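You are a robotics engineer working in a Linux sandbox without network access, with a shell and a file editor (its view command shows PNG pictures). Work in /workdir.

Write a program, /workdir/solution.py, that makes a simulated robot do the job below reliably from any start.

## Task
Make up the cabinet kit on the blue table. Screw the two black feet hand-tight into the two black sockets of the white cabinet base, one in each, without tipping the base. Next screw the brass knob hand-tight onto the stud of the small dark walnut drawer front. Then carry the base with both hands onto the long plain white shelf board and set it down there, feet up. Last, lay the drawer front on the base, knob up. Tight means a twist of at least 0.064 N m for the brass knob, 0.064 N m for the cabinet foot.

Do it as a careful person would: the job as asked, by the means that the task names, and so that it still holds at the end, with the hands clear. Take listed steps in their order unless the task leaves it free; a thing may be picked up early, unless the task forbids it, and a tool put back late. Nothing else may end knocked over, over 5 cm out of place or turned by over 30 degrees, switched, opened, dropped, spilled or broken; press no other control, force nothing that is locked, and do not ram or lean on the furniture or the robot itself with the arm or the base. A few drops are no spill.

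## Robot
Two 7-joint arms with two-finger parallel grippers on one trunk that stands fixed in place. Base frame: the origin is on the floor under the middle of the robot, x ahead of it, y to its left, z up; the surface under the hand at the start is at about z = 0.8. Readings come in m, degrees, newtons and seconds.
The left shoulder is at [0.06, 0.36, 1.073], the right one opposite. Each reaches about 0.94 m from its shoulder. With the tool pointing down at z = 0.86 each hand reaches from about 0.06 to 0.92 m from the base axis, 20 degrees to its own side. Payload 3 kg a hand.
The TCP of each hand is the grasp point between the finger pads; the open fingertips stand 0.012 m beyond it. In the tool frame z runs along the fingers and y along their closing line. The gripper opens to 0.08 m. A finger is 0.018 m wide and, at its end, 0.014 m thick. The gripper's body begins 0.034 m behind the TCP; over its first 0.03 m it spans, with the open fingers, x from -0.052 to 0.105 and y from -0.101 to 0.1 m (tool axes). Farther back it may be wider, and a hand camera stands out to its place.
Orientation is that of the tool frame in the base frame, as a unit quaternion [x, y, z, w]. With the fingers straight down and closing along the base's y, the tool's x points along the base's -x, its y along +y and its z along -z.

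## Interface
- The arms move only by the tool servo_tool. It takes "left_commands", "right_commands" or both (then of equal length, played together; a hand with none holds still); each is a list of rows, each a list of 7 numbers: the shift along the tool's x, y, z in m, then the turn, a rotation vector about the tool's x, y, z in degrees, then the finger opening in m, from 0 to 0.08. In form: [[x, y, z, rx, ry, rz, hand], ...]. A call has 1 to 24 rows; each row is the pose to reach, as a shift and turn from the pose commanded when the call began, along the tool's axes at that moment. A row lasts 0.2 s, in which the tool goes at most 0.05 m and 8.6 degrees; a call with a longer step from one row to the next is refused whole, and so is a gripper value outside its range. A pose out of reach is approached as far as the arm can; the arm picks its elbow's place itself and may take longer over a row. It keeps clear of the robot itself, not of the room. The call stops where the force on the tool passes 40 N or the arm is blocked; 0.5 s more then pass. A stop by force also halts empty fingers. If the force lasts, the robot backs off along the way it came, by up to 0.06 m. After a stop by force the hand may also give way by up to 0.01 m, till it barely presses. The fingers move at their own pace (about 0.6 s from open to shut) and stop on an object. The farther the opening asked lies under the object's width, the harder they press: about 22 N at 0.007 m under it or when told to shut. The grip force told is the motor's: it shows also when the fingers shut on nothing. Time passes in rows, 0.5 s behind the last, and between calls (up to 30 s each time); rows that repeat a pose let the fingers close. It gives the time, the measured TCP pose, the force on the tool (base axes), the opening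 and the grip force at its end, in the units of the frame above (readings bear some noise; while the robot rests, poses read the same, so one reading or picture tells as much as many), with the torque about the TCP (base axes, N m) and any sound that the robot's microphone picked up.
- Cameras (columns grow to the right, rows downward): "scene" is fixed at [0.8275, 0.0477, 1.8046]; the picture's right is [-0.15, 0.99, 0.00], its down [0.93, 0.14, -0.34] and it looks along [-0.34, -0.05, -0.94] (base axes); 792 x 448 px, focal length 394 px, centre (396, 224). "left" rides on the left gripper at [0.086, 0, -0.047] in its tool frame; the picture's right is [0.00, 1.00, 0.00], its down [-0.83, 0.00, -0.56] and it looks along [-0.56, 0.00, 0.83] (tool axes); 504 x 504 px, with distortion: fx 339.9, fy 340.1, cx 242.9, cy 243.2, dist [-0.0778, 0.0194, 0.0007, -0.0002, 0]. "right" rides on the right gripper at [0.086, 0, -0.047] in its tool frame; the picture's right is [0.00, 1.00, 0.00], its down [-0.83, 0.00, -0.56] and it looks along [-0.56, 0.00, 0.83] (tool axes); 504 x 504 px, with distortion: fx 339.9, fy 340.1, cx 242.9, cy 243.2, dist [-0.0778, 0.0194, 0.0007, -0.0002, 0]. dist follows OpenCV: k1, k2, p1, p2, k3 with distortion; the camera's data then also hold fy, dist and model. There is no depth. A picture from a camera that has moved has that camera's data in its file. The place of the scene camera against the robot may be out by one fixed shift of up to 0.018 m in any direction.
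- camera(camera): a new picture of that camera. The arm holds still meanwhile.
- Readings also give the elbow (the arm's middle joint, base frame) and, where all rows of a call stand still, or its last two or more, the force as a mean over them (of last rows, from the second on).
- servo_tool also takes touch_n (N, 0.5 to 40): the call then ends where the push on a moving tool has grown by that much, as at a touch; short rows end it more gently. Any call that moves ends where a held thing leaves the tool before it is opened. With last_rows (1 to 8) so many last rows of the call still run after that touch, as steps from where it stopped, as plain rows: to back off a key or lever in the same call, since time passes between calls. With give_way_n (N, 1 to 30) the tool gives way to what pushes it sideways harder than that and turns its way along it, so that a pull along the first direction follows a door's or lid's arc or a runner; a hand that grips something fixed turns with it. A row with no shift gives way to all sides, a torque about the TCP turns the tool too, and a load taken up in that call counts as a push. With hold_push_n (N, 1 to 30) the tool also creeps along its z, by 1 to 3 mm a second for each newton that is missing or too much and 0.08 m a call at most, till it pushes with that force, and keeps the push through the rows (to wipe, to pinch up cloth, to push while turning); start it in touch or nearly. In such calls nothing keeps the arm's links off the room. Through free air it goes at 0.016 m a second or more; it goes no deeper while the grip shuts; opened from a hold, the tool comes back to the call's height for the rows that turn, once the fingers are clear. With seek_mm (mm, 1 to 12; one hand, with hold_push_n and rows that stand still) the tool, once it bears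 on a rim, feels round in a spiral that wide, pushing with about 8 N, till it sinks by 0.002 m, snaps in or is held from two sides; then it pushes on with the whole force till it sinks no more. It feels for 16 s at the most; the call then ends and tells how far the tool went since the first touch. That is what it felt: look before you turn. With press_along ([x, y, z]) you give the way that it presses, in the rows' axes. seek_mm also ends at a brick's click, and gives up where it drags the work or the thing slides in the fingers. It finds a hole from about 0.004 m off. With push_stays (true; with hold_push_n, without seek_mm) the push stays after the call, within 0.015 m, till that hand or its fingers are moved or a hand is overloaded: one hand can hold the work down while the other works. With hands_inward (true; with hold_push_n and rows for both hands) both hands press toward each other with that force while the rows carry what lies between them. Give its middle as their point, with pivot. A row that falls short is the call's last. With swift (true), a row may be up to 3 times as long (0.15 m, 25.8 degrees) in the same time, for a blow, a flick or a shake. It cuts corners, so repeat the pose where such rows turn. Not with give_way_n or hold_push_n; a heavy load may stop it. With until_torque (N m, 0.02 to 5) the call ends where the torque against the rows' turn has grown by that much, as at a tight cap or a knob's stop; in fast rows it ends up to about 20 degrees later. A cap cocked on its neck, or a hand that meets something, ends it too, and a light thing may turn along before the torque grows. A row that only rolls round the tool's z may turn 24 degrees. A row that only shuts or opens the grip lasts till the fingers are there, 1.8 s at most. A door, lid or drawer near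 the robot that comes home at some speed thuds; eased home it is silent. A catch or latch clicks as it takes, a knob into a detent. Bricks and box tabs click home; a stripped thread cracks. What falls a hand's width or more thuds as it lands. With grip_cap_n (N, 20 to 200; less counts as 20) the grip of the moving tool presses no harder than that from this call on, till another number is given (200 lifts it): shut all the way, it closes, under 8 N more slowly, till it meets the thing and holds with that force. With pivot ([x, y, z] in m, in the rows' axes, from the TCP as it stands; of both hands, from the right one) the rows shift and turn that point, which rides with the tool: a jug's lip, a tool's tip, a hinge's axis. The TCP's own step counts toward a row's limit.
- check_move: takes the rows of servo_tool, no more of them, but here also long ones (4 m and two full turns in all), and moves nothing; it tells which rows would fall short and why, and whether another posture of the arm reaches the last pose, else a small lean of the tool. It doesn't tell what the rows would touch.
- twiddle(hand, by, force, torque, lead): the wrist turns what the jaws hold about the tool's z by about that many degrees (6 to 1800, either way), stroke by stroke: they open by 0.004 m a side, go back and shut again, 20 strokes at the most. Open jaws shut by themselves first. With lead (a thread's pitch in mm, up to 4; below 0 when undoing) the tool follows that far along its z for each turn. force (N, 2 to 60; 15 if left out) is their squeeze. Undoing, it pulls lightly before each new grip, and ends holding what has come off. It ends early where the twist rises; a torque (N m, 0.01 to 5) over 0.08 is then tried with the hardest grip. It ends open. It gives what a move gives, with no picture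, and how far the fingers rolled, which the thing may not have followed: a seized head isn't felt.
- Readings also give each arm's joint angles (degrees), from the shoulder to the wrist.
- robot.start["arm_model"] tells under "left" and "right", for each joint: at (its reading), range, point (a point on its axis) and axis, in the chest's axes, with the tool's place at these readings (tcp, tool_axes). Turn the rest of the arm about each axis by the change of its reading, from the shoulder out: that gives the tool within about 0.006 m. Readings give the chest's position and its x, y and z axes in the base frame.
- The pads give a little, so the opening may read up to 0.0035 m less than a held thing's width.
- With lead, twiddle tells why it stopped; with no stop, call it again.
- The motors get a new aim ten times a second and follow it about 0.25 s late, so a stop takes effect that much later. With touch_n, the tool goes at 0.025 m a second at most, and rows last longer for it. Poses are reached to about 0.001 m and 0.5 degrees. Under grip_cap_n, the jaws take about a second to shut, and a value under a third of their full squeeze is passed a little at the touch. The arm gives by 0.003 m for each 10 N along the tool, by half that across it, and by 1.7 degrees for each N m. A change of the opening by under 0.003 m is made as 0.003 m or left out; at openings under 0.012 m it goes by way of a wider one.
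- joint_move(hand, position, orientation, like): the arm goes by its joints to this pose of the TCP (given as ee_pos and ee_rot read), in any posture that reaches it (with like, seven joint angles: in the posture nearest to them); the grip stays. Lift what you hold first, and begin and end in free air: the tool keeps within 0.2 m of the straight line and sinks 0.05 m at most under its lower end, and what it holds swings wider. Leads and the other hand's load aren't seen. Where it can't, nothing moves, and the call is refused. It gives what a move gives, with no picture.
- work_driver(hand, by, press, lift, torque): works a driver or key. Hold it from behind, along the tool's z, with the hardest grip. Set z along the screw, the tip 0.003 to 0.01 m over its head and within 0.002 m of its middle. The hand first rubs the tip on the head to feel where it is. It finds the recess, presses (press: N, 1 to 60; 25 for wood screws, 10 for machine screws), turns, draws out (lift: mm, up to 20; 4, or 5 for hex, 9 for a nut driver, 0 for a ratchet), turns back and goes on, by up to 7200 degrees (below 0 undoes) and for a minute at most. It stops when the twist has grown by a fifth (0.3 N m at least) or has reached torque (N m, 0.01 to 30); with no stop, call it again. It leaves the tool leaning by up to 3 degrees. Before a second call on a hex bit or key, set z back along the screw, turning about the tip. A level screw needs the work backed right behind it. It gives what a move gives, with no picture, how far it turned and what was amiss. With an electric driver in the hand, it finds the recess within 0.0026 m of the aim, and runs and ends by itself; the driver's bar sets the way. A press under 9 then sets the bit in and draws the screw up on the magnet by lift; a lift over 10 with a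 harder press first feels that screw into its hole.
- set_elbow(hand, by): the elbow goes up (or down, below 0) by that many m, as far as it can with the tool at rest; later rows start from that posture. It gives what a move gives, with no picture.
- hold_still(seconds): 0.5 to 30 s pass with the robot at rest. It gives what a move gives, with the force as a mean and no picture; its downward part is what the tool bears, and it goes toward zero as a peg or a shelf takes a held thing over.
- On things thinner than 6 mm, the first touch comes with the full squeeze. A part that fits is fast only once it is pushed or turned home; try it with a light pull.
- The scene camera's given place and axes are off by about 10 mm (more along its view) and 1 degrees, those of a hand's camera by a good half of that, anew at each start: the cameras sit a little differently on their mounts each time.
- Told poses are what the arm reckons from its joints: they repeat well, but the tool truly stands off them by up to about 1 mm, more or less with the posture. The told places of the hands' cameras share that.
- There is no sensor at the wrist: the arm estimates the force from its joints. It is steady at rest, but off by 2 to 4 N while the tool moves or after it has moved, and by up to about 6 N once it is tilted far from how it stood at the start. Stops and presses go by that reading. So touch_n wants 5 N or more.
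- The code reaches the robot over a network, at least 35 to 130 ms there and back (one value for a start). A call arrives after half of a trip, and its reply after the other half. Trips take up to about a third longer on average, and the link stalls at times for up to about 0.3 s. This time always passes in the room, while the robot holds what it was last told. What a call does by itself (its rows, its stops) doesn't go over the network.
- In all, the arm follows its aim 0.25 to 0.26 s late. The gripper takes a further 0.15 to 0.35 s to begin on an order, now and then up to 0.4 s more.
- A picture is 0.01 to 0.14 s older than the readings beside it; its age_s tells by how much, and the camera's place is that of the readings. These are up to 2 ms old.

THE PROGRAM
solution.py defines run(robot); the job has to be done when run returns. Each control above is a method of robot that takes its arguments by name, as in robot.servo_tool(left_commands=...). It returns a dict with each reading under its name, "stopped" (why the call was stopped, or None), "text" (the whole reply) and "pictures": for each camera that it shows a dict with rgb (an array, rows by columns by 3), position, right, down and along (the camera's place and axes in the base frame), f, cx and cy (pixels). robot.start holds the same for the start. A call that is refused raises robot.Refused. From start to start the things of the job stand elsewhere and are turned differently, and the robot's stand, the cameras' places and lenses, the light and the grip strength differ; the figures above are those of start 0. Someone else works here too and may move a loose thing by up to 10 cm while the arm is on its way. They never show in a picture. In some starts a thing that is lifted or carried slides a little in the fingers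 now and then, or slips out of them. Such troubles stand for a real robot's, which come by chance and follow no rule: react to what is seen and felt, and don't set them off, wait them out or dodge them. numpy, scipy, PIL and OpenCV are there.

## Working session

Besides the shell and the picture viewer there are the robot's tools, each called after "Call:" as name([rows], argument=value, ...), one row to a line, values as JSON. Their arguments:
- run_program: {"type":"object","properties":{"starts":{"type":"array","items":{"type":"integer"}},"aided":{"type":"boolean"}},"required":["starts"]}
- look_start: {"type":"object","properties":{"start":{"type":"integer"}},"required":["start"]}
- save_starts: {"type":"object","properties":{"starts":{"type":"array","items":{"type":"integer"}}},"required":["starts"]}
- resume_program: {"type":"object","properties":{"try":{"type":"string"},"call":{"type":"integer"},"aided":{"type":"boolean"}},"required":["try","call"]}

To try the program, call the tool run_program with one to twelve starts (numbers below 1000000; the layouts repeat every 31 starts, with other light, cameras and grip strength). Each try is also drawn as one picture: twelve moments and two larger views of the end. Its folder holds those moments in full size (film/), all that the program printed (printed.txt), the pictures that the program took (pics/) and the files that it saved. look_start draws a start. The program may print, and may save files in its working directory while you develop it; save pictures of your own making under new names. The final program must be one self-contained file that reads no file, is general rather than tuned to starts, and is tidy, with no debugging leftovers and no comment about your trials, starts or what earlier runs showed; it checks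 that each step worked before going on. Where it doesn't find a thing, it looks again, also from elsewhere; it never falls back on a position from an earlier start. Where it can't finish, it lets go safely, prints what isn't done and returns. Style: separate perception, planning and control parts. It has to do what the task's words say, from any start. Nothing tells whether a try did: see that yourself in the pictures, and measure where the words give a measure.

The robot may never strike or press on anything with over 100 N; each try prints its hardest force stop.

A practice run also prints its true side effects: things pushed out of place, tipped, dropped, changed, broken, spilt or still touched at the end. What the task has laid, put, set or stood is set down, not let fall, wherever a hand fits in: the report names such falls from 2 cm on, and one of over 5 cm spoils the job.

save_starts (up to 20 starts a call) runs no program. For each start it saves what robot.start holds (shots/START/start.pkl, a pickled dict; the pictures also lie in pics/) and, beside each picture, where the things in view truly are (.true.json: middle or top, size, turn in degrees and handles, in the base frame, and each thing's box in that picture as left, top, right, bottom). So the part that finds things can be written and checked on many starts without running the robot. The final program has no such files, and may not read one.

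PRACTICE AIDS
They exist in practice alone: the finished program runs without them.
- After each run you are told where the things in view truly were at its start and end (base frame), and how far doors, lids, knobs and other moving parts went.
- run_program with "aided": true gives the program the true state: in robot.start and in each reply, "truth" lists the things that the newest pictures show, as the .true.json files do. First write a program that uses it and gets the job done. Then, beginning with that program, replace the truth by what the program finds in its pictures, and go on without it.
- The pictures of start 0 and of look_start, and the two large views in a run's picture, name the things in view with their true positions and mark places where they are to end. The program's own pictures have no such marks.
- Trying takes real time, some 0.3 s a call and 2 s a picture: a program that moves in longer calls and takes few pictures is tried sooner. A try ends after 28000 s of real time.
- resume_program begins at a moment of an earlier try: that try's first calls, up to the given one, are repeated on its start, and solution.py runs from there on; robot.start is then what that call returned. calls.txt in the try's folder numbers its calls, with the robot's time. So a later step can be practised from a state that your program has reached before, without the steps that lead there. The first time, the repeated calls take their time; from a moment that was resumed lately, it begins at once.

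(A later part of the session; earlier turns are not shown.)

View /workdir/runs/054_start31101/film.png

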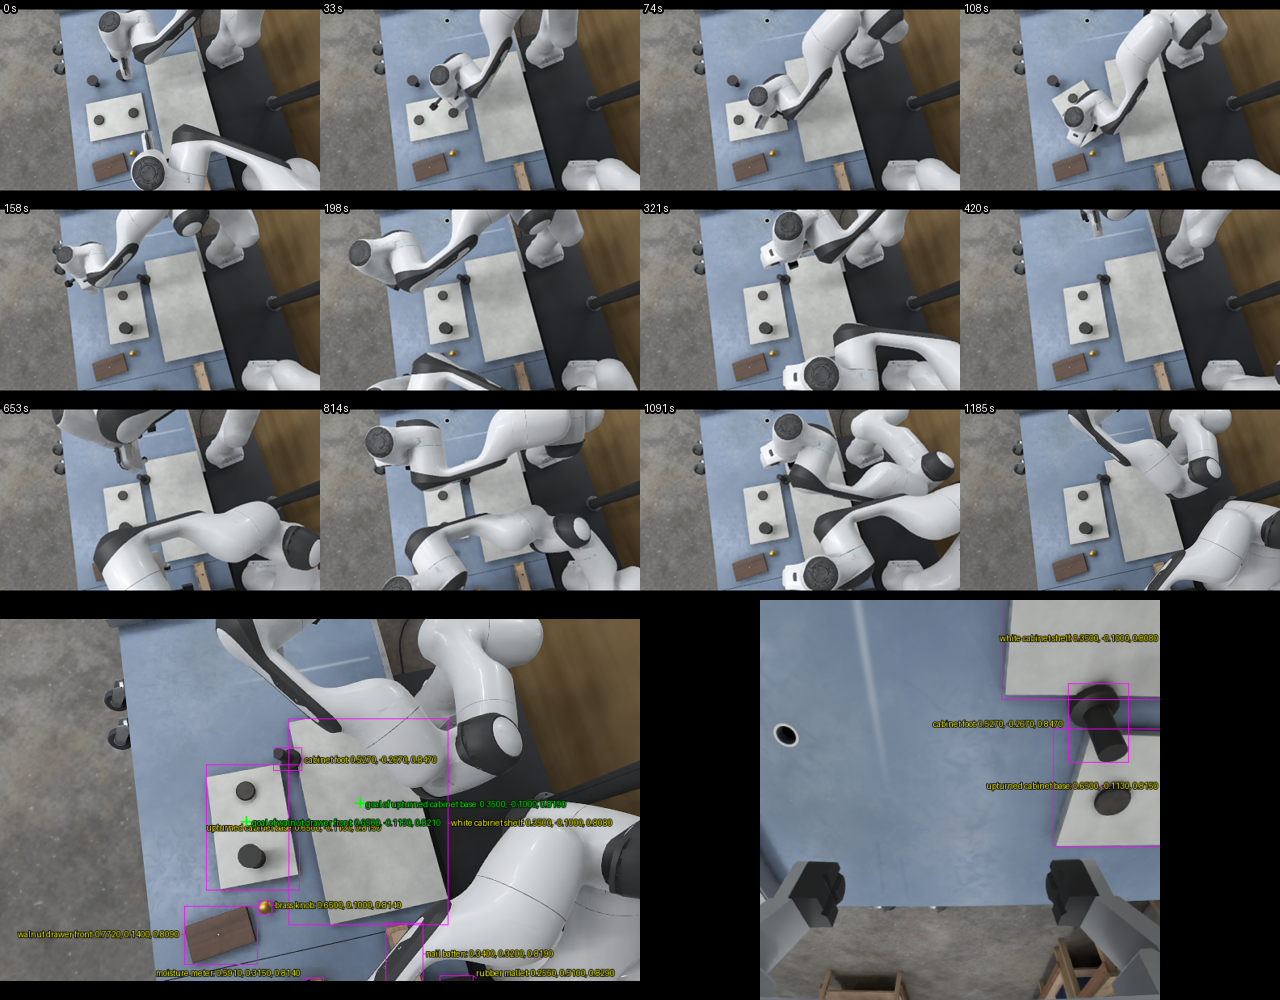

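```bash
cd /workdir && cat src/a_head.py
```

```text
"""Make up the cabinet kit: feet into the base, knob onto the drawer front,
base onto the shelf with both hands, drawer front onto the base.

The file has five parts: geometry and the kit's shapes, perception, planning,
control, and the job. Lengths are in m, angles in degrees, forces in N.
"""
from contextlib import suppress
from copy import copy
from dataclasses import dataclass, field
from functools import cache, partial
from itertools import product

import cv2
import numpy as np
from scipy import ndimage
from scipy.spatial import ConvexHull
from scipy.spatial.transform import Rotation


class Setback(Exception):
    """A step went wrong, or a thing is not where it was: let go, look again and go on."""


# =============================================================================
# Geometry and the kit's shapes
# =============================================================================

UP = np.array([0.0, 0.0, 1.0])
HANDS = ("left", "right")


def turn(vector):
    """Rotation matrix of a rotation vector in degrees."""
    return Rotation.from_rotvec(np.array(vector, float), degrees=True).as_matrix()


def turn_vector(matrix):
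    return Rotation.from_matrix(matrix).as_rotvec(degrees=True)


def wrap(angle, period=360.0):
    return (angle + period / 2) % period - period / 2


def heading(vector):
    return float(np.degrees(np.arctan2(vector[1], vector[0])))


def direction(angle):
    return turn(UP * angle)[:, 0]


def at_height(point, z):
    return np.array([point[0], point[1], z])


def apart(a, b):
    """Distance of points as seen from above."""
    return np.linalg.norm(np.asarray(a)[..., :2] - np.asarray(b)[..., :2], axis=-1)


def lean_of(axis):
    """The level rotation vector that takes the vertical to this axis."""
    hinge = np.cross(UP, axis)
    size = np.linalg.norm(hinge)
    angle = np.degrees(np.arctan2(size, axis[2]))
    return hinge / size * angle if size > 1e-9 else np.array([angle, 0.0, 0.0])


@dataclass(eq=False)
class Pose:
    p: np.ndarray
    R: np.ndarray = field(default_factory=lambda: np.eye(3))

    def apply(self, points):
        return np.asarray(points) @ self.R.T + self.p

    def __matmul__(self, other):
        return Pose(self.apply(other.p), self.R @ other.R)

    def inverse(self):
        return Pose(-self.R.T @ self.p, self.R.T)

    def shifted(self, by):
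        return Pose(self.p + by, self.R)

    def at(self, z):
        return Pose(at_height(self.p, z), self.R)

    def turned(self, vector, about):
        """This pose, turned about a point."""
        rotation = turn(vector)
        return Pose(about + rotation @ (self.p - about), rotation @ self.R)

    @property
    def axis(self):
        return self.R[:, 2]

    @property
    def yaw(self):
        return heading(self.R[:, 0])

    @property
    def tilt(self):
        return float(np.linalg.norm(lean_of(self.axis)))

    @property
    def on_end(self):
        """Upright or upside down."""
        return abs(self.axis[2]) > 0.9998


ORIGIN = Pose(np.zeros(3))


def level_pose(point, z, yaw=0.0):
    return Pose(at_height(point, z), turn(UP * yaw))


class Piece:
    """A convex solid of one colour, with sample points along its edges in a range of heights."""

    def __init__(self, vertices, colour, spacing, lowest=-1.0, highest=1.0):
        self.vertices, self.colour = np.array(vertices, float), colour
        hull = ConvexHull(self.vertices)
        self.planes = np.unique(hull.equations.round(7), axis=0)
        samples = []
        for face, neighbours in enumerate(hull.neighbors):
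            for other in neighbours[neighbours > face]:
                first, second = hull.equations[[face, other], :3]
                a, b = self.vertices[np.intersect1d(hull.simplices[face], hull.simplices[other])]
                if first @ second > 0.9999 or not lowest < min(a[2], b[2]) < highest:
                    continue
                length = np.linalg.norm(b - a)
                count = max(1, round(length / spacing))
                samples += [(a + (b - a) * (k + 0.5) / count, (b - a) / length, first, second)
                            for k in range(count)]
        self.points, self.tangents, self.face_a, self.face_b = np.reshape(samples, (-1, 4, 3)).swapaxes(0, 1)

    def crossed_by(self, eye, rays, until):
        """Which of the lines eye + t * ray, with 0 < t < until, pass through the solid."""
        slope = rays @ self.planes[:, :3].T
        slope[slope == 0] = 1e-12
        t = -(self.planes[:, :3] @ eye + self.planes[:, 3] + 1e-4) / slope
        enters = np.where(slope < 0, t, 0).max(axis=1)
        leaves = np.where(slope > 0, t, until).min(axis=1)
        return enters < np.minimum(leaves, until)


def slab(size, colour, spacing):
    """A board. Only its top edges are used: the lower ones lie in its own shadow."""
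    rounded = size - [0.0008, 0.0008, 0.0004]
    corners = np.array(list(product((-0.5, 0.5), (-0.5, 0.5), (0, 1)))) * rounded
    return [Piece(corners, colour, spacing, lowest=size[2] / 2)]


def lathe(profile, colour, spacing, origin, highest=1.0):
    """A round part, from (radius, height) pairs, bottom first."""
    circle = np.array([direction(angle) for angle in range(0, 360, 10)])
    rings = [circle * radius + UP * z + origin for radius, z in profile]
    return [Piece(np.vstack([low, high]), colour, spacing, highest=highest)
            for low, high in zip(rings, rings[1:]) if high[0, 2] > low[0, 2]]


def vertices_of(shape):
    return np.vstack([piece.vertices for piece in shape])


def pad_shape(opening):
    """The black finger pads, in the tool frame."""
    boxes = [((-0.0086, 0.0079), (-0.0003, 0.0079)), ((0.0077, 0.008), (0.0005, 0.0095))]
    return [Piece(list(product(x, side * (opening / 2 + np.array(y)), (-0.0054, 0.0106))),
                  "black", 0.001) for side in (-1, 1) for x, y in boxes]


TABLE_Z = 0.8
SHELF_SIZE = np.array([0.55, 0.30, 0.016])
BASE_SIZE = np.array([0.30, 0.20, 0.018])
FRONT_SIZE = np.array([0.16, 0.09, 0.018])
SOCKETS = np.array([[0.09, 0, 0.03], [-0.09, 0, 0.03]])   # their tops, on the base
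STUD = UP * FRONT_SIZE[2]                                 # its root, on the drawer front
STUD_LENGTH = 0.007
THREAD_TURN = 540.0                                       # from where a thread takes to its seat

SOCKET_PROFILE = [(0.0246, -0.012), (0.0246, 0)]
FOOT_PROFILE = [(0.0145, 0), (0.0145, 0.0652), (0.0273, 0.0652), (0.0273, 0.0785)]
KNOB_PROFILE = [(0.0108, 0), (0.0078, 0.003), (0.0078, 0.011), (0.0156, 0.0178), (0.0157, 0.0248),
                (0.0089, 0.0297)]

SOCKET_SHAPES = [lathe(SOCKET_PROFILE, "black", 0.003, socket) for socket in SOCKETS]


@dataclass(eq=False)
class Part:
    """A kind of screw-on part. Its frame has the origin under it and z along its axis."""
    name: str
    hand: str
    colour: str
    profile: list
    glare: float        # in the hand, its outline above this height mirrors the room
    width: float        # of the head, by which it is held
    head: float         # height of the head's middle
    opening: float      # of the fingers round the head
    pitch: float        # of the thread
    seat_push: float    # keeps the board from turning until the twist is well over hand-tight
    stand_off: float    # held this far beyond its seat, it leaves the seat in the camera's view
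    lying_tilt: float   # of its axis when it lies on its side
    righting: float     # it rights itself when let go with this tilt

    def __post_init__(self):
        self.shape = self.shape_at(np.zeros(3))
        self.shape_in_hand = self.shape_at(np.zeros(3), self.glare)

    def shape_at(self, origin, highest=1.0):
        return lathe(self.profile, self.colour, self.width / 15, origin, highest)

    def head_of(self, pose):
        return pose.apply(UP * self.head)

    @property
    def travel(self):
        return self.pitch * THREAD_TURN / 360


FOOT = Part("foot", "right", "black", FOOT_PROFILE, glare=np.inf, width=0.056, head=0.072, opening=0.08,
            pitch=0.003, seat_push=5, stand_off=0.038, lying_tilt=79, righting=0)
KNOB = Part("knob", "left", "brass", KNOB_PROFILE, glare=0.028, width=0.032, head=0.021, opening=0.055,
            pitch=0.002, seat_push=12, stand_off=0.01, lying_tilt=75, righting=15)


@dataclass(eq=False)
class Board:
    """A kind of board. Its frame has the origin under its middle and x along its length."""
    name: str
    size: np.ndarray
    bare: list
    part: Part = None
    seats: tuple = ()   # where its parts sit when they are screwed home

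    def __post_init__(self):
        self.fittings = [self.part.shape_at(seat) for seat in self.seats]

    def rim(self, pose):
        return pose.apply(self.bare[0].points)

    def inset(self, pose, points):
        """How far points lie inside the board's outline, as seen from above."""
        local = (np.asarray(points) - pose.p) @ turn(UP * pose.yaw)
        return np.min(self.size[:2] / 2 - np.abs(local[..., :2]), axis=-1)


SHELF = Board("shelf", SHELF_SIZE, slab(SHELF_SIZE, "white", 0.012))
BASE = Board("base", BASE_SIZE, sum(SOCKET_SHAPES, slab(BASE_SIZE, "white", 0.008)), FOOT, SOCKETS)
FRONT = Board("drawer front", FRONT_SIZE, slab(FRONT_SIZE, "walnut", 0.004), KNOB, [STUD])
BOARDS = (SHELF, BASE, FRONT)
```

```bash
cd /workdir && sed -n 1,330p src/b_perception.py
```

```text
# =============================================================================
# Perception
# =============================================================================

# How far a fit may stray from its guess: x, y, z in m, then turns about them in degrees.
FIXED = (1e-6, 1e-6, 1e-6, 1e-4, 1e-4, 1e-4)
TURNING = (1e-6, 1e-6, 1e-6, 0.3, 0.3, 0.3)
STANDING = (0.05, 0.05, 1e-5, 1e-3, 1e-3, 1e-3)
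UPRIGHT = (0.05, 0.05, 0.02, 1e-3, 1e-3, 1e-3)
FLAT = (0.05, 0.05, 1e-5, 1e-3, 1e-3, 20)
LEVEL = (0.05, 0.05, 0.001, 1e-3, 1e-3, 20)
SWINGING = (0.05, 0.05, 1e-5, 30, 30, 1e-3)
FREE = (0.05, 0.05, 0.02, 30, 30, 30)

COARSE = (24, 16, 12, 8, 5, 3, 2.5, 2.5)      # edge search ranges of a fit's rounds, px
FINE = (10, 6, 4, 2.5, 2.5, 2.5)

CELL = 0.004                                   # of the maps of the table
MAP_X, MAP_Y = np.arange(0.10, 1.08, CELL), np.arange(-0.62, 0.62, CELL)
MAP_XY = np.stack(np.meshgrid(MAP_X, MAP_Y, indexing="ij"), axis=-1)
CLUTTER_HEIGHT = 0.055                         # taken for all that is neither table nor kit


def map_index(points):
    points = np.asarray(points)
    return tuple(np.clip(np.rint((points[..., k] - axis[0]) / CELL).astype(int), 0, len(axis) - 1)
                 for k, axis in enumerate((MAP_X, MAP_Y)))


def fill(image, points, value):
    """Paint the convex hull of (column, row) points."""
    fine = np.rint(np.clip(points, -1e4, 1e4) * 16).astype(np.int32, order="C")
    cv2.fillConvexPoly(image, cv2.convexHull(fine), value, shift=4)


def fill_map(image, points, value):
    fill(image, (points[:, 1::-1] - [MAP_Y[0], MAP_X[0]]) / CELL, value)


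def grown(image, radius):
    size = 2 * round(radius) + 1
    return cv2.dilate(image, cv2.getStructuringElement(cv2.MORPH_ELLIPSE, (size, size)))


def opened(image, size):
    return cv2.morphologyEx(image.astype(np.uint8), cv2.MORPH_OPEN, np.ones((size, size), np.uint8))


def sample(image, pixels):
    return ndimage.map_coordinates(image, [pixels[..., 1], pixels[..., 0]], order=1)


class Camera:
    """What has been learnt of a hand camera: its colour cast, and how it is off its told place."""

    TABLE_HUE = np.array([0.87, 1.0, 1.15])
    WHITE = 180.0

    def __init__(self):
        self.gains = None
        self.mount = Pose(np.zeros(3))      # in the tool frame
        self.placed = self.aimed = False    # whether the mount's shift and its turn are known

    def balance(self, rgb):
        """The first picture sets the gains: its bluish part is table, its bright part shelf."""
        if self.gains is None:
            pixels = cv2.blur(rgb, (7, 7))[::3, ::3].reshape(-1, 3)
            pixels = pixels[pixels[:, 1] > 60]
            warmth = np.log((pixels[:, 0] + 1) / (pixels[:, 2] + 1))
            table = np.median(pixels[np.abs(warmth - np.percentile(warmth, 15)) < 0.08], axis=0)
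            level = self.WHITE / np.percentile(pixels[:, 1], 93)
            self.gains = (level * self.TABLE_HUE * table[1] / table).astype(np.float32)
        return rgb * self.gains


class View:
    """A hand camera's picture, undistorted and sorted into the colours of the kit."""

    def __init__(self, picture, camera, tool, opening):
        self.camera, self.tool = camera, tool
        axes = np.array([picture["right"], picture["down"], picture["along"]]).T
        told = Pose(np.array(picture["position"]), Rotation.from_matrix(axes).as_matrix())
        self.told = tool.inverse() @ told
        self.f, self.centre = picture["f"], np.array([picture["cx"], picture["cy"]])
        pinhole = np.array([[self.f, 0, picture["cx"]], [0, self.f, picture["cy"]], [0, 0, 1]])
        lens = pinhole.copy()
        lens[1, 1] = picture.get("fy", self.f)
        rgb = cv2.undistort(np.asarray(picture["rgb"], np.float32), lens,
                            np.array(picture.get("dist", np.zeros(5)), float), None, pinhole)
        self.rgb = camera.balance(rgb)
        self.frame = np.pad(np.ones_like(rgb[3:-3, 3:-3, 0]), 3)
        self.clear = self.frame.copy()
        self._sort_colours()
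        if not camera.placed:
            place_camera(self, opening)
        self._hide_fingers(opening)

    @property
    def pose(self):
        return self.tool @ self.camera.mount @ self.told

    def _sort_colours(self):
        """masks tell where each colour is; contrasts fall sharply at that colour's outline."""
        red, green, blue = cv2.split(cv2.GaussianBlur(self.rgb, (0, 0), 0.8) + 6)
        warmth, yellow = np.log(red / blue), np.log(green / np.sqrt(red * blue))
        brass = (warmth > 0.3) & (yellow > 0.07)
        table = (warmth < -0.14) & (green > 42) & (np.abs(yellow) < 0.08)
        walnut = (warmth > 0.1) & (yellow < 0.05) & (green < 140) & (red > 1.08 * green)
        grey = ~(brass | table | walnut) & (warmth < 0.25)
        groove = cv2.morphologyEx(np.log(blue), cv2.MORPH_BLACKHAT, np.ones((7, 7), np.uint8))
        masks = dict(brass=brass, table=table, walnut=walnut, groove=grown(groove, 1) > 0.12,
                     black=grey & (green < 115), white=grey & (green > 100))
        self.masks = {name: mask.astype(np.float32) for name, mask in masks.items()}
        self.contrasts = dict(white=red, black=-70 * np.log(blue + 4), brass=2 * (green - blue),
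                              walnut=2 * (red - blue) - 0.3 * blue)

    def _hide_fingers(self, opening):
        margin = 0.001 if self.camera.placed else 0.01
        sections = [(0.012, -0.001, 0.014), (-0.005, -0.001, 0.016), (-0.04, 0.006, 0.03)]
        for side, stretch in product((-1, 1), (sections[:2], sections[1:])):
            corners = [(x * (0.009 + margin), side * (opening / 2 + y), z + margin)
                       for z, inner, outer in stretch
                       for y in (inner - margin, outer + margin) for x in (-1, 1)]
            fill(self.clear, self.project(self.tool.apply(corners)), 0)
        body = list(product((-0.02, 0.02), (-0.1, 0.1), (-0.033 + margin, -0.06)))
        fill(self.clear, self.project(self.tool.apply(body)), 0)

    def silhouette(self, shape, pose):
        image = np.zeros(self.clear.shape, np.uint8)
        for piece in shape:
            fill(image, self.project(pose.apply(piece.vertices)), 1)
        return image

    def without(self, things):
        """This view with the places of some (shape, pose) pairs left out."""
        view = copy(self)
        for shape, pose in things:
            view.clear = view.clear * (1 - grown(self.silhouette(shape, pose), 4))
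        return view

    def without_colour(self, colour):
        view = copy(self)
        view.clear = self.clear * (1 - grown(opened(self.masks[colour], 7), 5))
        return view

    def with_fingers(self):
        view = copy(self)
        view.clear = self.frame
        return view

    def project(self, points):
        local = self.pose.inverse().apply(points)
        return self.centre + self.f * local[..., :2] / np.maximum(local[..., 2:], 1e-4)

    def on_level(self, pixel, z):
        """The point at height z that a pixel shows."""
        pose = self.pose
        ray = pose.R @ np.append((np.asarray(pixel) - self.centre) / self.f, 1)
        return pose.p + ray * (z - pose.p[2]) / ray[2]

    def pixels_per_metre(self, point):
        return self.f / max(self.pose.inverse().apply(point)[2], 1e-3)


def outline(view, shape, pose):
    """Yield for each piece its colour, its visible outline points and their normals in the picture."""
    eye = pose.inverse().apply(view.pose.p)
    for piece in shape:
        rays = piece.points - eye
        chosen = np.flatnonzero(np.sum(rays * piece.face_a, 1) * np.sum(rays * piece.face_b, 1) < 0)
        for other in shape:
            if other is not piece and len(chosen):
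                until = np.inf if other.colour == piece.colour else 0.999
                chosen = chosen[~other.crossed_by(eye, rays[chosen], until)]
        outward = np.cross(piece.tangents[chosen], rays[chosen])
        outward *= np.sign(np.sum(outward * (piece.face_a + piece.face_b)[chosen], 1))[:, None]
        normals = (outward @ pose.R.T @ view.pose.R)[:, :2]
        normals /= np.linalg.norm(normals, axis=1, keepdims=True) + 1e-12
        points = pose.apply(piece.points[chosen])
        seen = sample(view.clear, view.project(points)) > 0.99
        if seen.any():
            yield piece.colour, points[seen], normals[seen]


def edge_offsets(view, colour, points, normals, span):
    """How many px outward of each outline point the colour's edge lies; NaN where there is none."""
    steps = np.arange(-span - 2, span + 2.01, 0.5)
    pixels = view.project(points)[:, None] + steps[:, None] * normals[:, None]
    contrast, mask = sample(view.contrasts[colour], pixels), sample(view.masks[colour], pixels)
    fall = contrast[:, 2:-4] - contrast[:, 4:-2]
    before, here, after = fall[:, :-2], fall[:, 1:-1], fall[:, 2:]
    steps = steps[4:-4]
    merit = (here * (here >= before) * (here > after) * mask[:, :-8] * (1 - 0.7 * mask[:, 8:])
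             * sample(view.clear, pixels[:, 8:]) * (1 - 0.5 * np.abs(steps) / span))
    best = np.arange(len(points)), merit.argmax(axis=1)
    bend = np.maximum(2 * here[best] - before[best] - after[best], 1e-6)
    offsets = steps[best[1]] + 0.25 * (after[best] - before[best]) / bend
    return np.where(merit[best] > 2.5, offsets, np.nan)


def edge_equations(views, shape, pose, span):
    """The edge offsets of all views, and how they change with the pose and with the camera's mount."""
    offsets, slopes = [np.zeros(0)], [np.zeros((0, 12))]
    for view in views:
        camera = view.pose
        for colour, points, normals in outline(view, shape, pose):
            local = camera.inverse().apply(points)
            depth = local[:, 2:]
            inward = -np.sum(normals * local[:, :2], 1, keepdims=True) / depth
            by_local = view.f / depth * np.hstack([normals, inward])
            by_world = by_local @ camera.R.T
            offsets.append(edge_offsets(view, colour, points, normals, span))
            by_turn, by_swing = (np.radians(np.cross(points - centre, by_world))
                                 for centre in (pose.p, view.tool.p))
            slopes.append(np.hstack([by_world, by_turn,
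                                     -by_world @ view.tool.R, -by_swing @ view.tool.R]))
    return np.concatenate(offsets), np.vstack(slopes)


def difference(pose, origin):
    return np.concatenate([pose.p - origin.p, turn_vector(pose.R @ origin.R.T)])


def stepped(pose, step):
    return Pose(pose.p + step[:3], turn(step[3:]) @ pose.R)


def fit(views, shape, guess, play, spans=COARSE, mount_play=()):
    """Move a shape till its outline lies on the pictures' edges; with mount_play, the camera too.

    Returns the pose and the share of the outline that the pictures bear out.
    """
    pose, camera = guess, views[0].camera
    mount_guess, play = camera.mount, np.array(play + mount_play)
    for span in spans:
        offsets, slopes = edge_equations(views, shape, pose, span)
        found = np.isfinite(offsets)
        if found.sum() < 10:
            return pose, 0.0
        offsets, slopes = offsets[found], slopes[found, :len(play)] * play
        strayed = np.append(difference(pose, guess), difference(camera.mount, mount_guess))[:len(play)]
        step = np.zeros(len(play))
        for scale in (span, span / 2, span / 4, span / 4):
            weighted = slopes.T / (1 + ((offsets - slopes @ step) / scale) ** 2)
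            step = np.linalg.solve(weighted @ slopes + np.eye(len(play)),
                                   weighted @ offsets - strayed / play)
        step *= play
        pose = stepped(pose, step[:6])
        if mount_play:
            camera.mount = stepped(camera.mount, step[6:])
    offsets, _ = edge_equations(views, shape, pose, spans[-1])
    return pose, float(np.sum(np.abs(offsets) < 0.7 * spans[-1]) / max(len(offsets), 20))


def place_camera(view, opening):
    """Find the shift of a camera's mount from where its picture shows the finger pads."""
    pads, camera = pad_shape(opening), view.camera
    _, points, normals = zip(*outline(view, pads, view.tool))
    points, normals = np.vstack(points)[::3], np.vstack(normals)[::3]
    shifts = np.mgrid[-0.025:0.025:0.0012, -0.018:0.018:0.0012, -0.03:0.03:0.0012].reshape(3, -1).T
    pixels = view.project(points - (shifts @ view.tool.R.T)[:, None])
    darkness = cv2.GaussianBlur(view.contrasts["black"], (0, 0), 2)
    fall = sample(darkness, pixels - 4 * normals) - sample(darkness, pixels + 4 * normals)
    merit = np.clip(fall, -40, 40) * sample(view.masks["black"], pixels - 4 * normals)
    camera.mount = Pose(shifts[merit.sum(axis=1).argmax()])
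    _, score = fit([view], pads, view.tool, FIXED, FINE, (0.01, 0.01, 0.01, 0.3, 0.02, 0.3))
    camera.placed = score > 0.55
    if not camera.placed:
        camera.mount = Pose(np.zeros(3))


def aim_cameras(views):
    """Find the turn of each camera's mount from how the bare base looks from different sides."""
    for camera in {view.camera for view in views if view.camera.placed and not view.camera.aimed}:
        mount = camera.mount
        own = [view for view in views if view.camera is camera]
        guess = next(match_board(views, BASE.bare, TABLE_Z))
        camera.aimed = fit(own, BASE.bare, guess, FLAT, COARSE, TURNING)[1] > 0.6
        if not camera.aimed:
            camera.mount = mount


def best_fit(views, shape, guesses, play):
    return max((fit(views, shape, guess, play) for guess in guesses), key=lambda found: found[1])


def find_again(views, name, shape, guesses, play=LEVEL):
    """The exact pose of a thing that should be near one of the guesses; unless FREE, at their height."""
    pose, score = best_fit(views, shape, guesses, play)
    if score < 0.4 or (play is not FREE and abs(pose.p[2] - guesses[0].p[2]) > 0.008):
        raise Setback(f"the {name} is not where it was")
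    return pose if play is FREE else pose.at(guesses[0].p[2])


@dataclass
class Scene:
    """Where the things were last seen, and which seats have their part screwed in."""
    poses: dict = field(default_factory=dict)
    fitted: dict = field(default_factory=lambda: {board: [] for board in BOARDS})
    loose: dict = field(default_factory=lambda: {FOOT: [], KNOB: []})
    clutter: np.ndarray = field(default_factory=lambda: np.zeros(MAP_XY.shape[:2], np.uint8))
    from_joint: np.ndarray = field(default_factory=lambda: np.ones(MAP_XY.shape[:2]))

    def shape(self, board):
        return sum((board.fittings[seat] for seat in self.fitted[board]), board.bare)

    def free_seats(self, board):
        return [seat for seat in range(len(board.seats)) if seat not in self.fitted[board]]

    def seat(self, board, seat):
        return self.poses[board] @ Pose(board.seats[seat])

    def things(self, *but):
        """The (shape, pose) pairs of the kit, but for those with the poses given."""
        things = [(self.shape(board), pose) for board, pose in self.poses.items()]
        things += [(part.shape, pose) for part, poses in self.loose.items() for pose in poses]
        return [(shape, pose) for shape, pose in things if pose not in but]

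    def relief(self, *but, under=np.inf):
        """A map of heights. With under, only what begins below that height counts."""
        heights = (TABLE_Z + CLUTTER_HEIGHT * self.clutter).astype(np.float32)
        solids = [pose.apply(piece.vertices) for shape, pose in self.things(*but) for piece in shape]
        for solid in sorted(solids, key=lambda points: points[:, 2].max()):
            if solid[:, 2].min() < under:
                fill_map(heights, solid, float(solid[:, 2].max()))
        return heights

    def support(self, points, boards=BOARDS):
        """The height of the table, or of the board that lies there."""
```

```bash
cd /workdir && sed -n 330,600p src/b_perception.py
```

```text
        """The height of the table, or of the board that lies there."""
        heights = np.full(np.shape(points)[:-1], TABLE_Z)
        for board in boards:
            pose = self.poses[board]
            over = board.inset(pose, points) > 0
            heights = np.maximum(heights, over * (pose.p[2] + board.size[2]))
        return heights

    def lies_on(self, board, lower):
        pose, under = self.poses.get(board), self.poses.get(lower)
        return (pose is not None and pose.tilt < 3 and abs(pose.p[2] - under.p[2] - lower.size[2]) < 0.006
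                and lower.inset(under, board.rim(pose)).min() > -0.004)


def colour_map(views, colour, z):
    """For each cell at height z: in how many views it has that colour, and in how many it is seen."""
    points = np.dstack([MAP_XY, np.full(MAP_XY.shape[:2], z)])
    votes = seen = 0
    for view in views:
        pixels = view.project(points)
        votes = votes + sample(view.masks[colour] * view.clear, pixels)
        seen = seen + sample(view.clear, pixels)
    return votes, seen


def table_top(views):
    """The cells within the outline of the blue table."""
    top = opened(colour_map(views, "table", TABLE_Z)[0] > 0.5, 9)
    if top.any():
        fill(top, np.argwhere(top)[:, ::-1], 1)
    return grown(top, 0.03 / CELL) > 0


def match_board(views, shape, z):
    """Yield the level poses at which a shape's plan matches the maps of its colours, the best first."""
    on_table, yaws = table_top(views), np.arange(0, 360, 4)
    half = int(apart(vertices_of(shape), ORIGIN.p).max() / CELL) + 6
    merits = np.zeros((len(yaws), *on_table.shape), np.float32)
    for piece in shape:
        votes, seen = colour_map(views, piece.colour, z + piece.vertices[:, 2].max())
        evidence = np.where(on_table, (2 * votes - seen) / np.maximum(seen, 1), -1)
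        for yaw, merit in zip(yaws, merits):
            inside = np.zeros((2 * half + 1, 2 * half + 1), np.float32)
            fill(inside, (piece.vertices @ turn(UP * yaw).T)[:, 1::-1] / CELL + half, 1)
            around = grown(inside, 4) - inside
            merit += cv2.filter2D(evidence, -1, inside / inside.sum() - 0.5 * around / around.sum())
    for _ in range(3):
        k, *cell = np.unravel_index(merits.argmax(), merits.shape)
        yield level_pose(MAP_XY[tuple(cell)], z, yaws[k])
        alike = np.abs(wrap(yaws - yaws[k], 180)) < 20
        merits[alike[:, None, None] & (apart(MAP_XY, MAP_XY[tuple(cell)]) < 0.04)] = -np.inf


def find_board(views, scene, board):
    """A board on the table or on the boards found before it, level or not; None if it isn't seen.

    Where both ways round look alike, it is taken to lie the way that it last did.
    """
    lower, shape, last = BOARDS[:BOARDS.index(board)], scene.shape(board), scene.poses.get(board)
    landmarks = shape if board is BASE else board.bare
    if board is not FRONT:
        views = [view.without_colour("walnut") for view in views]
    guesses = list(match_board(views, landmarks, TABLE_Z))
    z = float(scene.support(guesses[0].p, lower))
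    if z > TABLE_Z:
        guesses = list(match_board(views, landmarks, z))
    pose, score = best_fit(views, shape, [level_pose(guess.p, scene.support(guess.p, lower), guess.yaw)
                                          for guess in guesses + [last] if guess], FLAT)
    if last:
        other = fit(views, shape, pose.turned(UP * 180, pose.p), FLAT)
        pose, score = max((pose, score), other, key=lambda found: found[1] + 0.08 * (
            abs(wrap(found[0].yaw - last.yaw)) < 90))
    if scene.support(board.rim(pose), lower).max() > TABLE_Z or score < 0.7:
        askew, askew_score = fit(views, shape, pose, FREE)
        if askew_score > score + 0.1 and (askew.tilt > 2.5 or abs(askew.p[2] - pose.p[2]) > 0.007):
            pose, score = askew, askew_score
    return pose if score > 0.58 else None


def resting_poses(part, point, z):
    """A part upright, upside down, then lying in all directions, with its middle over a point."""
    vertices, poses = vertices_of(part.shape), []
    for tilt, way in [(0, 0), (180, 0), *product([part.lying_tilt], range(0, 360, 15))]:
        rotation = turn(tilt * direction(way))
        origin = point - rotation[:, 2] * 0.75 * part.head
        poses.append(Pose(at_height(origin, z - (vertices @ rotation[2]).min()), rotation))
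    return poses


def overlap(silhouette, region, clear):
    return np.sum(silhouette * region * clear) / max(np.sum(np.maximum(silhouette, region) * clear), 1)


def likeness(views, part, pose):
    """How well the part's colour fills its silhouette and no more; one view in three may be blocked."""
    shares = []
    for view in views:
        silhouette = view.silhouette(part.shape, pose)
        if sample(view.clear, view.project(pose.apply(vertices_of(part.shape)))).mean() > 0.7:
            around = grown(silhouette, 0.25 * part.width * view.pixels_per_metre(pose.p))
            blurred = grown(silhouette, 1) * grown(1 - silhouette, 1)
            shares.append(overlap(silhouette, view.masks[part.colour] * around, view.clear * (1 - blurred)))
    shares = sorted(shares)[len(shares) // 3:]
    return sum(shares) / (len(shares) + 0.2)


def part_blobs(view, scene, part, waist):
    """Yield the patches of a picture that have the part's colour and size, each with its place.

    Patches are cut apart where they are narrower than waist.
    """
    scale = view.pixels_per_metre(view.on_level(view.centre, TABLE_Z + part.width / 2))
    mask = opened(view.masks[part.colour] * view.clear, 5)
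    count, labels = cv2.connectedComponents(1 - grown(1 - mask, scale * waist / 2))
    for label in range(1, count):
        blob = grown(np.uint8(labels == label), scale * waist / 2)
        centroid = np.argwhere(blob).mean(axis=0)[::-1]
        point = view.on_level(centroid, TABLE_Z + part.width / 2)
        size = np.sqrt(blob.sum()) / view.pixels_per_metre(point)
        on_map = MAP_X[0] < point[0] < MAP_X[-1] and MAP_Y[0] < point[1] < MAP_Y[-1]
        if on_map and 0.55 < size / part.width < 2.0:
            yield blob, centroid, float(scene.support(point))


def guess_part(view, part, blob, centroid, z):
    """The poses on either end, and the best lying pose, that would explain a patch."""
    poses = []
    for pose in resting_poses(part, np.zeros(3), z):
        middle = pose.apply(UP * 0.75 * part.head)
        poses.append(pose.shifted(view.on_level(centroid, middle[2]) - middle))
    return *poses[:2], max(poses[2:], key=lambda pose: overlap(
        view.silhouette(part.shape, pose), blob, view.clear))


def gap_under(scene, part, pose):
    points = pose.apply(vertices_of(part.shape))
    contact = points[points[:, 2] < points[:, 2].min() + 0.001].mean(axis=0)
    return contact[2] - float(scene.support(contact))


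def part_candidates(views, scene, part, waist):
    """Yield (merit, pose) for every pose at rest that explains a patch; one upright may be on a seat."""
    for view in views:
        for blob in part_blobs(view, scene, part, waist):
            for guess in guess_part(view, part, *blob):
                pose, _ = fit(views, part.shape, guess, UPRIGHT if guess.on_end else FREE, COARSE[1:])
                lowest = -0.007 if pose.tilt < 45 else -0.015
                highest = 0.007 if pose.tilt > 135 else 0.022
                if lowest < (gap := gap_under(scene, part, pose)) < highest:
                    propped = gap > 0.007 or abs(pose.tilt - guess.tilt) > 18
                    yield likeness(views, part, pose) - 0.05 * propped - 0.02 * (pose.tilt > 1), pose


def find_parts(views, scene, part, count):
    """Up to count loose parts. One that isn't seen at once may touch something of its own colour."""
    fittings = [(scene.shape(board)[1:], pose) for board, pose in scene.poses.items()]
    views, found = [view.without(fittings) for view in views], []
    for waist in (0, 0.7 * part.width):
        for merit, pose in sorted(part_candidates(views, scene, part, waist), key=lambda pair: -pair[0]):
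            distinct = all(apart(part.head_of(pose), part.head_of(other)) > 0.7 * part.width
                           for other in found)
            if merit > 0.68 and distinct:
                found.append(settled(scene, part, pose))
        if len(found) >= count:
            break
    return found[:count]


def settled(scene, part, pose):
    """A part's pose, put exactly on end on what it stands on, or no flatter than it can lie."""
    z = float(scene.support(pose.p))
    if pose.tilt < 12:
        return level_pose(pose.p, z if pose.p[2] < z + 0.007 else pose.p[2])
    if pose.tilt > 135:
        return Pose(at_height(part.head_of(pose), z + part.profile[-1][1]), turn((180, 0, 0)))
    pose = pose.turned(lean_of(pose.axis) * min(part.lying_tilt / pose.tilt - 1, 0), part.head_of(pose))
    return pose.shifted(-UP * np.clip(gap_under(scene, part, pose), -0.008, 0))


def find_clutter(views, scene):
    """The cells that no view shows as bare table, and that are no part of the kit."""
    kit = grown((Scene(scene.poses, scene.fitted, scene.loose).relief() > TABLE_Z + 0.001)
                .astype(np.uint8), 3)
    votes, _ = colour_map(views, "table", TABLE_Z)
    _, seen = colour_map([view.without(scene.things()) for view in views], "table", TABLE_Z)
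    shaded = (seen < 0.5) & (grown(kit, 0.05 / CELL) > 0)
    return opened((votes < 0.5) & (kit == 0) & ~shaded, 4)


def find_joint(views, scene):
    """Each cell's distance from the straight groove in which two table tops meet."""
    votes, seen = colour_map(views, "groove", TABLE_Z)
    groove = (votes > 0.4 * seen) & (grown(scene.relief(), 4) < TABLE_Z + 0.001)
    lines = cv2.HoughLines(groove.astype(np.uint8), 1, np.radians(0.5), round(0.2 / CELL))
    if lines is None:
        return scene.from_joint
    (offset, angle), (rows, columns) = lines.reshape(-1, 2)[0], np.indices(groove.shape)
    return CELL * np.abs(columns * np.cos(angle) + rows * np.sin(angle) - offset)


def read_scene(views, scene):
    """Bring the scene up to date from views of the whole table; returns what wasn't found."""
    if not scene.fitted[BASE]:
        aim_cameras(views)
    for board in BOARDS:
        pose = find_board(views, scene, board)
        if pose is None:
            return [board]
        scene.poses[board] = pose
    missing = []
    for board in (BASE, FRONT):
        count = len(scene.free_seats(board))
        scene.loose[board.part] = find_parts(views, scene, board.part, count) if count else []
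        if len(scene.loose[board.part]) < count:
            missing.append(board.part)
    scene.clutter = find_clutter(views, scene)
    scene.from_joint = find_joint(views, scene)
    return missing


def find_stud(view, front):
    """The root of the stud, from its bright end; failing that, the middle of the drawer front."""
    tip = front.apply(STUD + UP * STUD_LENGTH)
    scale, expected = view.pixels_per_metre(tip), view.project(tip)
    rows, columns = np.indices(view.clear.shape)
    near = np.hypot(columns - expected[0], rows - expected[1]) < 0.004 * scale
    near &= view.clear > 0
    shine = cv2.GaussianBlur(view.rgb[..., 2], (0, 0), 1)[near]
    if len(shine) == 0 or shine.max() < np.median(shine) + 25:
        return front.apply(STUD)
    weights = np.maximum(shine - (shine.max() + np.median(shine)) / 2, 0)
    pixel = [np.average(axis[near], weights=weights) for axis in (columns, rows)]
    return view.on_level(pixel, tip[2]) - UP * STUD_LENGTH


def turned_with(scene, board, seat, least, most):
    """Guesses for a board that has turned clockwise about a seat, by an angle in this range."""
    return [scene.poses[board].turned(-UP * angle, scene.seat(board, seat).p)
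            for angle in np.arange(least, most + 1, 3.5)]


def find_seat(view, scene, board, seat):
    """The exact place of a seat, from close by."""
    pose = scene.poses[board] = find_again([view], board.name, scene.shape(board), [scene.poses[board]])
    if board is FRONT:
        return find_stud(view, pose)
    return find_again([view], "socket", SOCKET_SHAPES[seat], [pose], STANDING).apply(SOCKETS[seat])


def find_held(view, part, assumed):
    """A part's pose in the tool frame; it may have slid between the pads, or swung about them."""
    if part.colour != "black":
        view = view.with_fingers()
    guesses = [view.tool @ assumed.turned((0, swing, 0), np.zeros(3)).shifted(UP * slide)
               for slide, swing in product((0, 0.006, 0.012), (0, -12, 12, -25, 25))]
    pose = find_again([view], part.name, part.shape_in_hand, guesses, FREE)
    if abs(pose.p[2] - guesses[0].p[2]) < 0.003:
        pose, _ = fit([view], part.shape_in_hand, pose.at(guesses[0].p[2]), SWINGING, FINE)
    return view.tool.inverse() @ pose


def find_hanging(view, shape, assumed):
    """The drawer front's pose in the tool frame, while it hangs by its knob."""
    guesses = [view.tool @ assumed.turned((0, swing, 0), np.zeros(3)).shifted((aside, 0, slide))
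               for aside, slide, swing in product((0, -0.009, 0.009), (0, 0.008), (0, -15, 15))]
    return view.tool.inverse() @ find_again([view], FRONT.name, shape, guesses, FREE)
```

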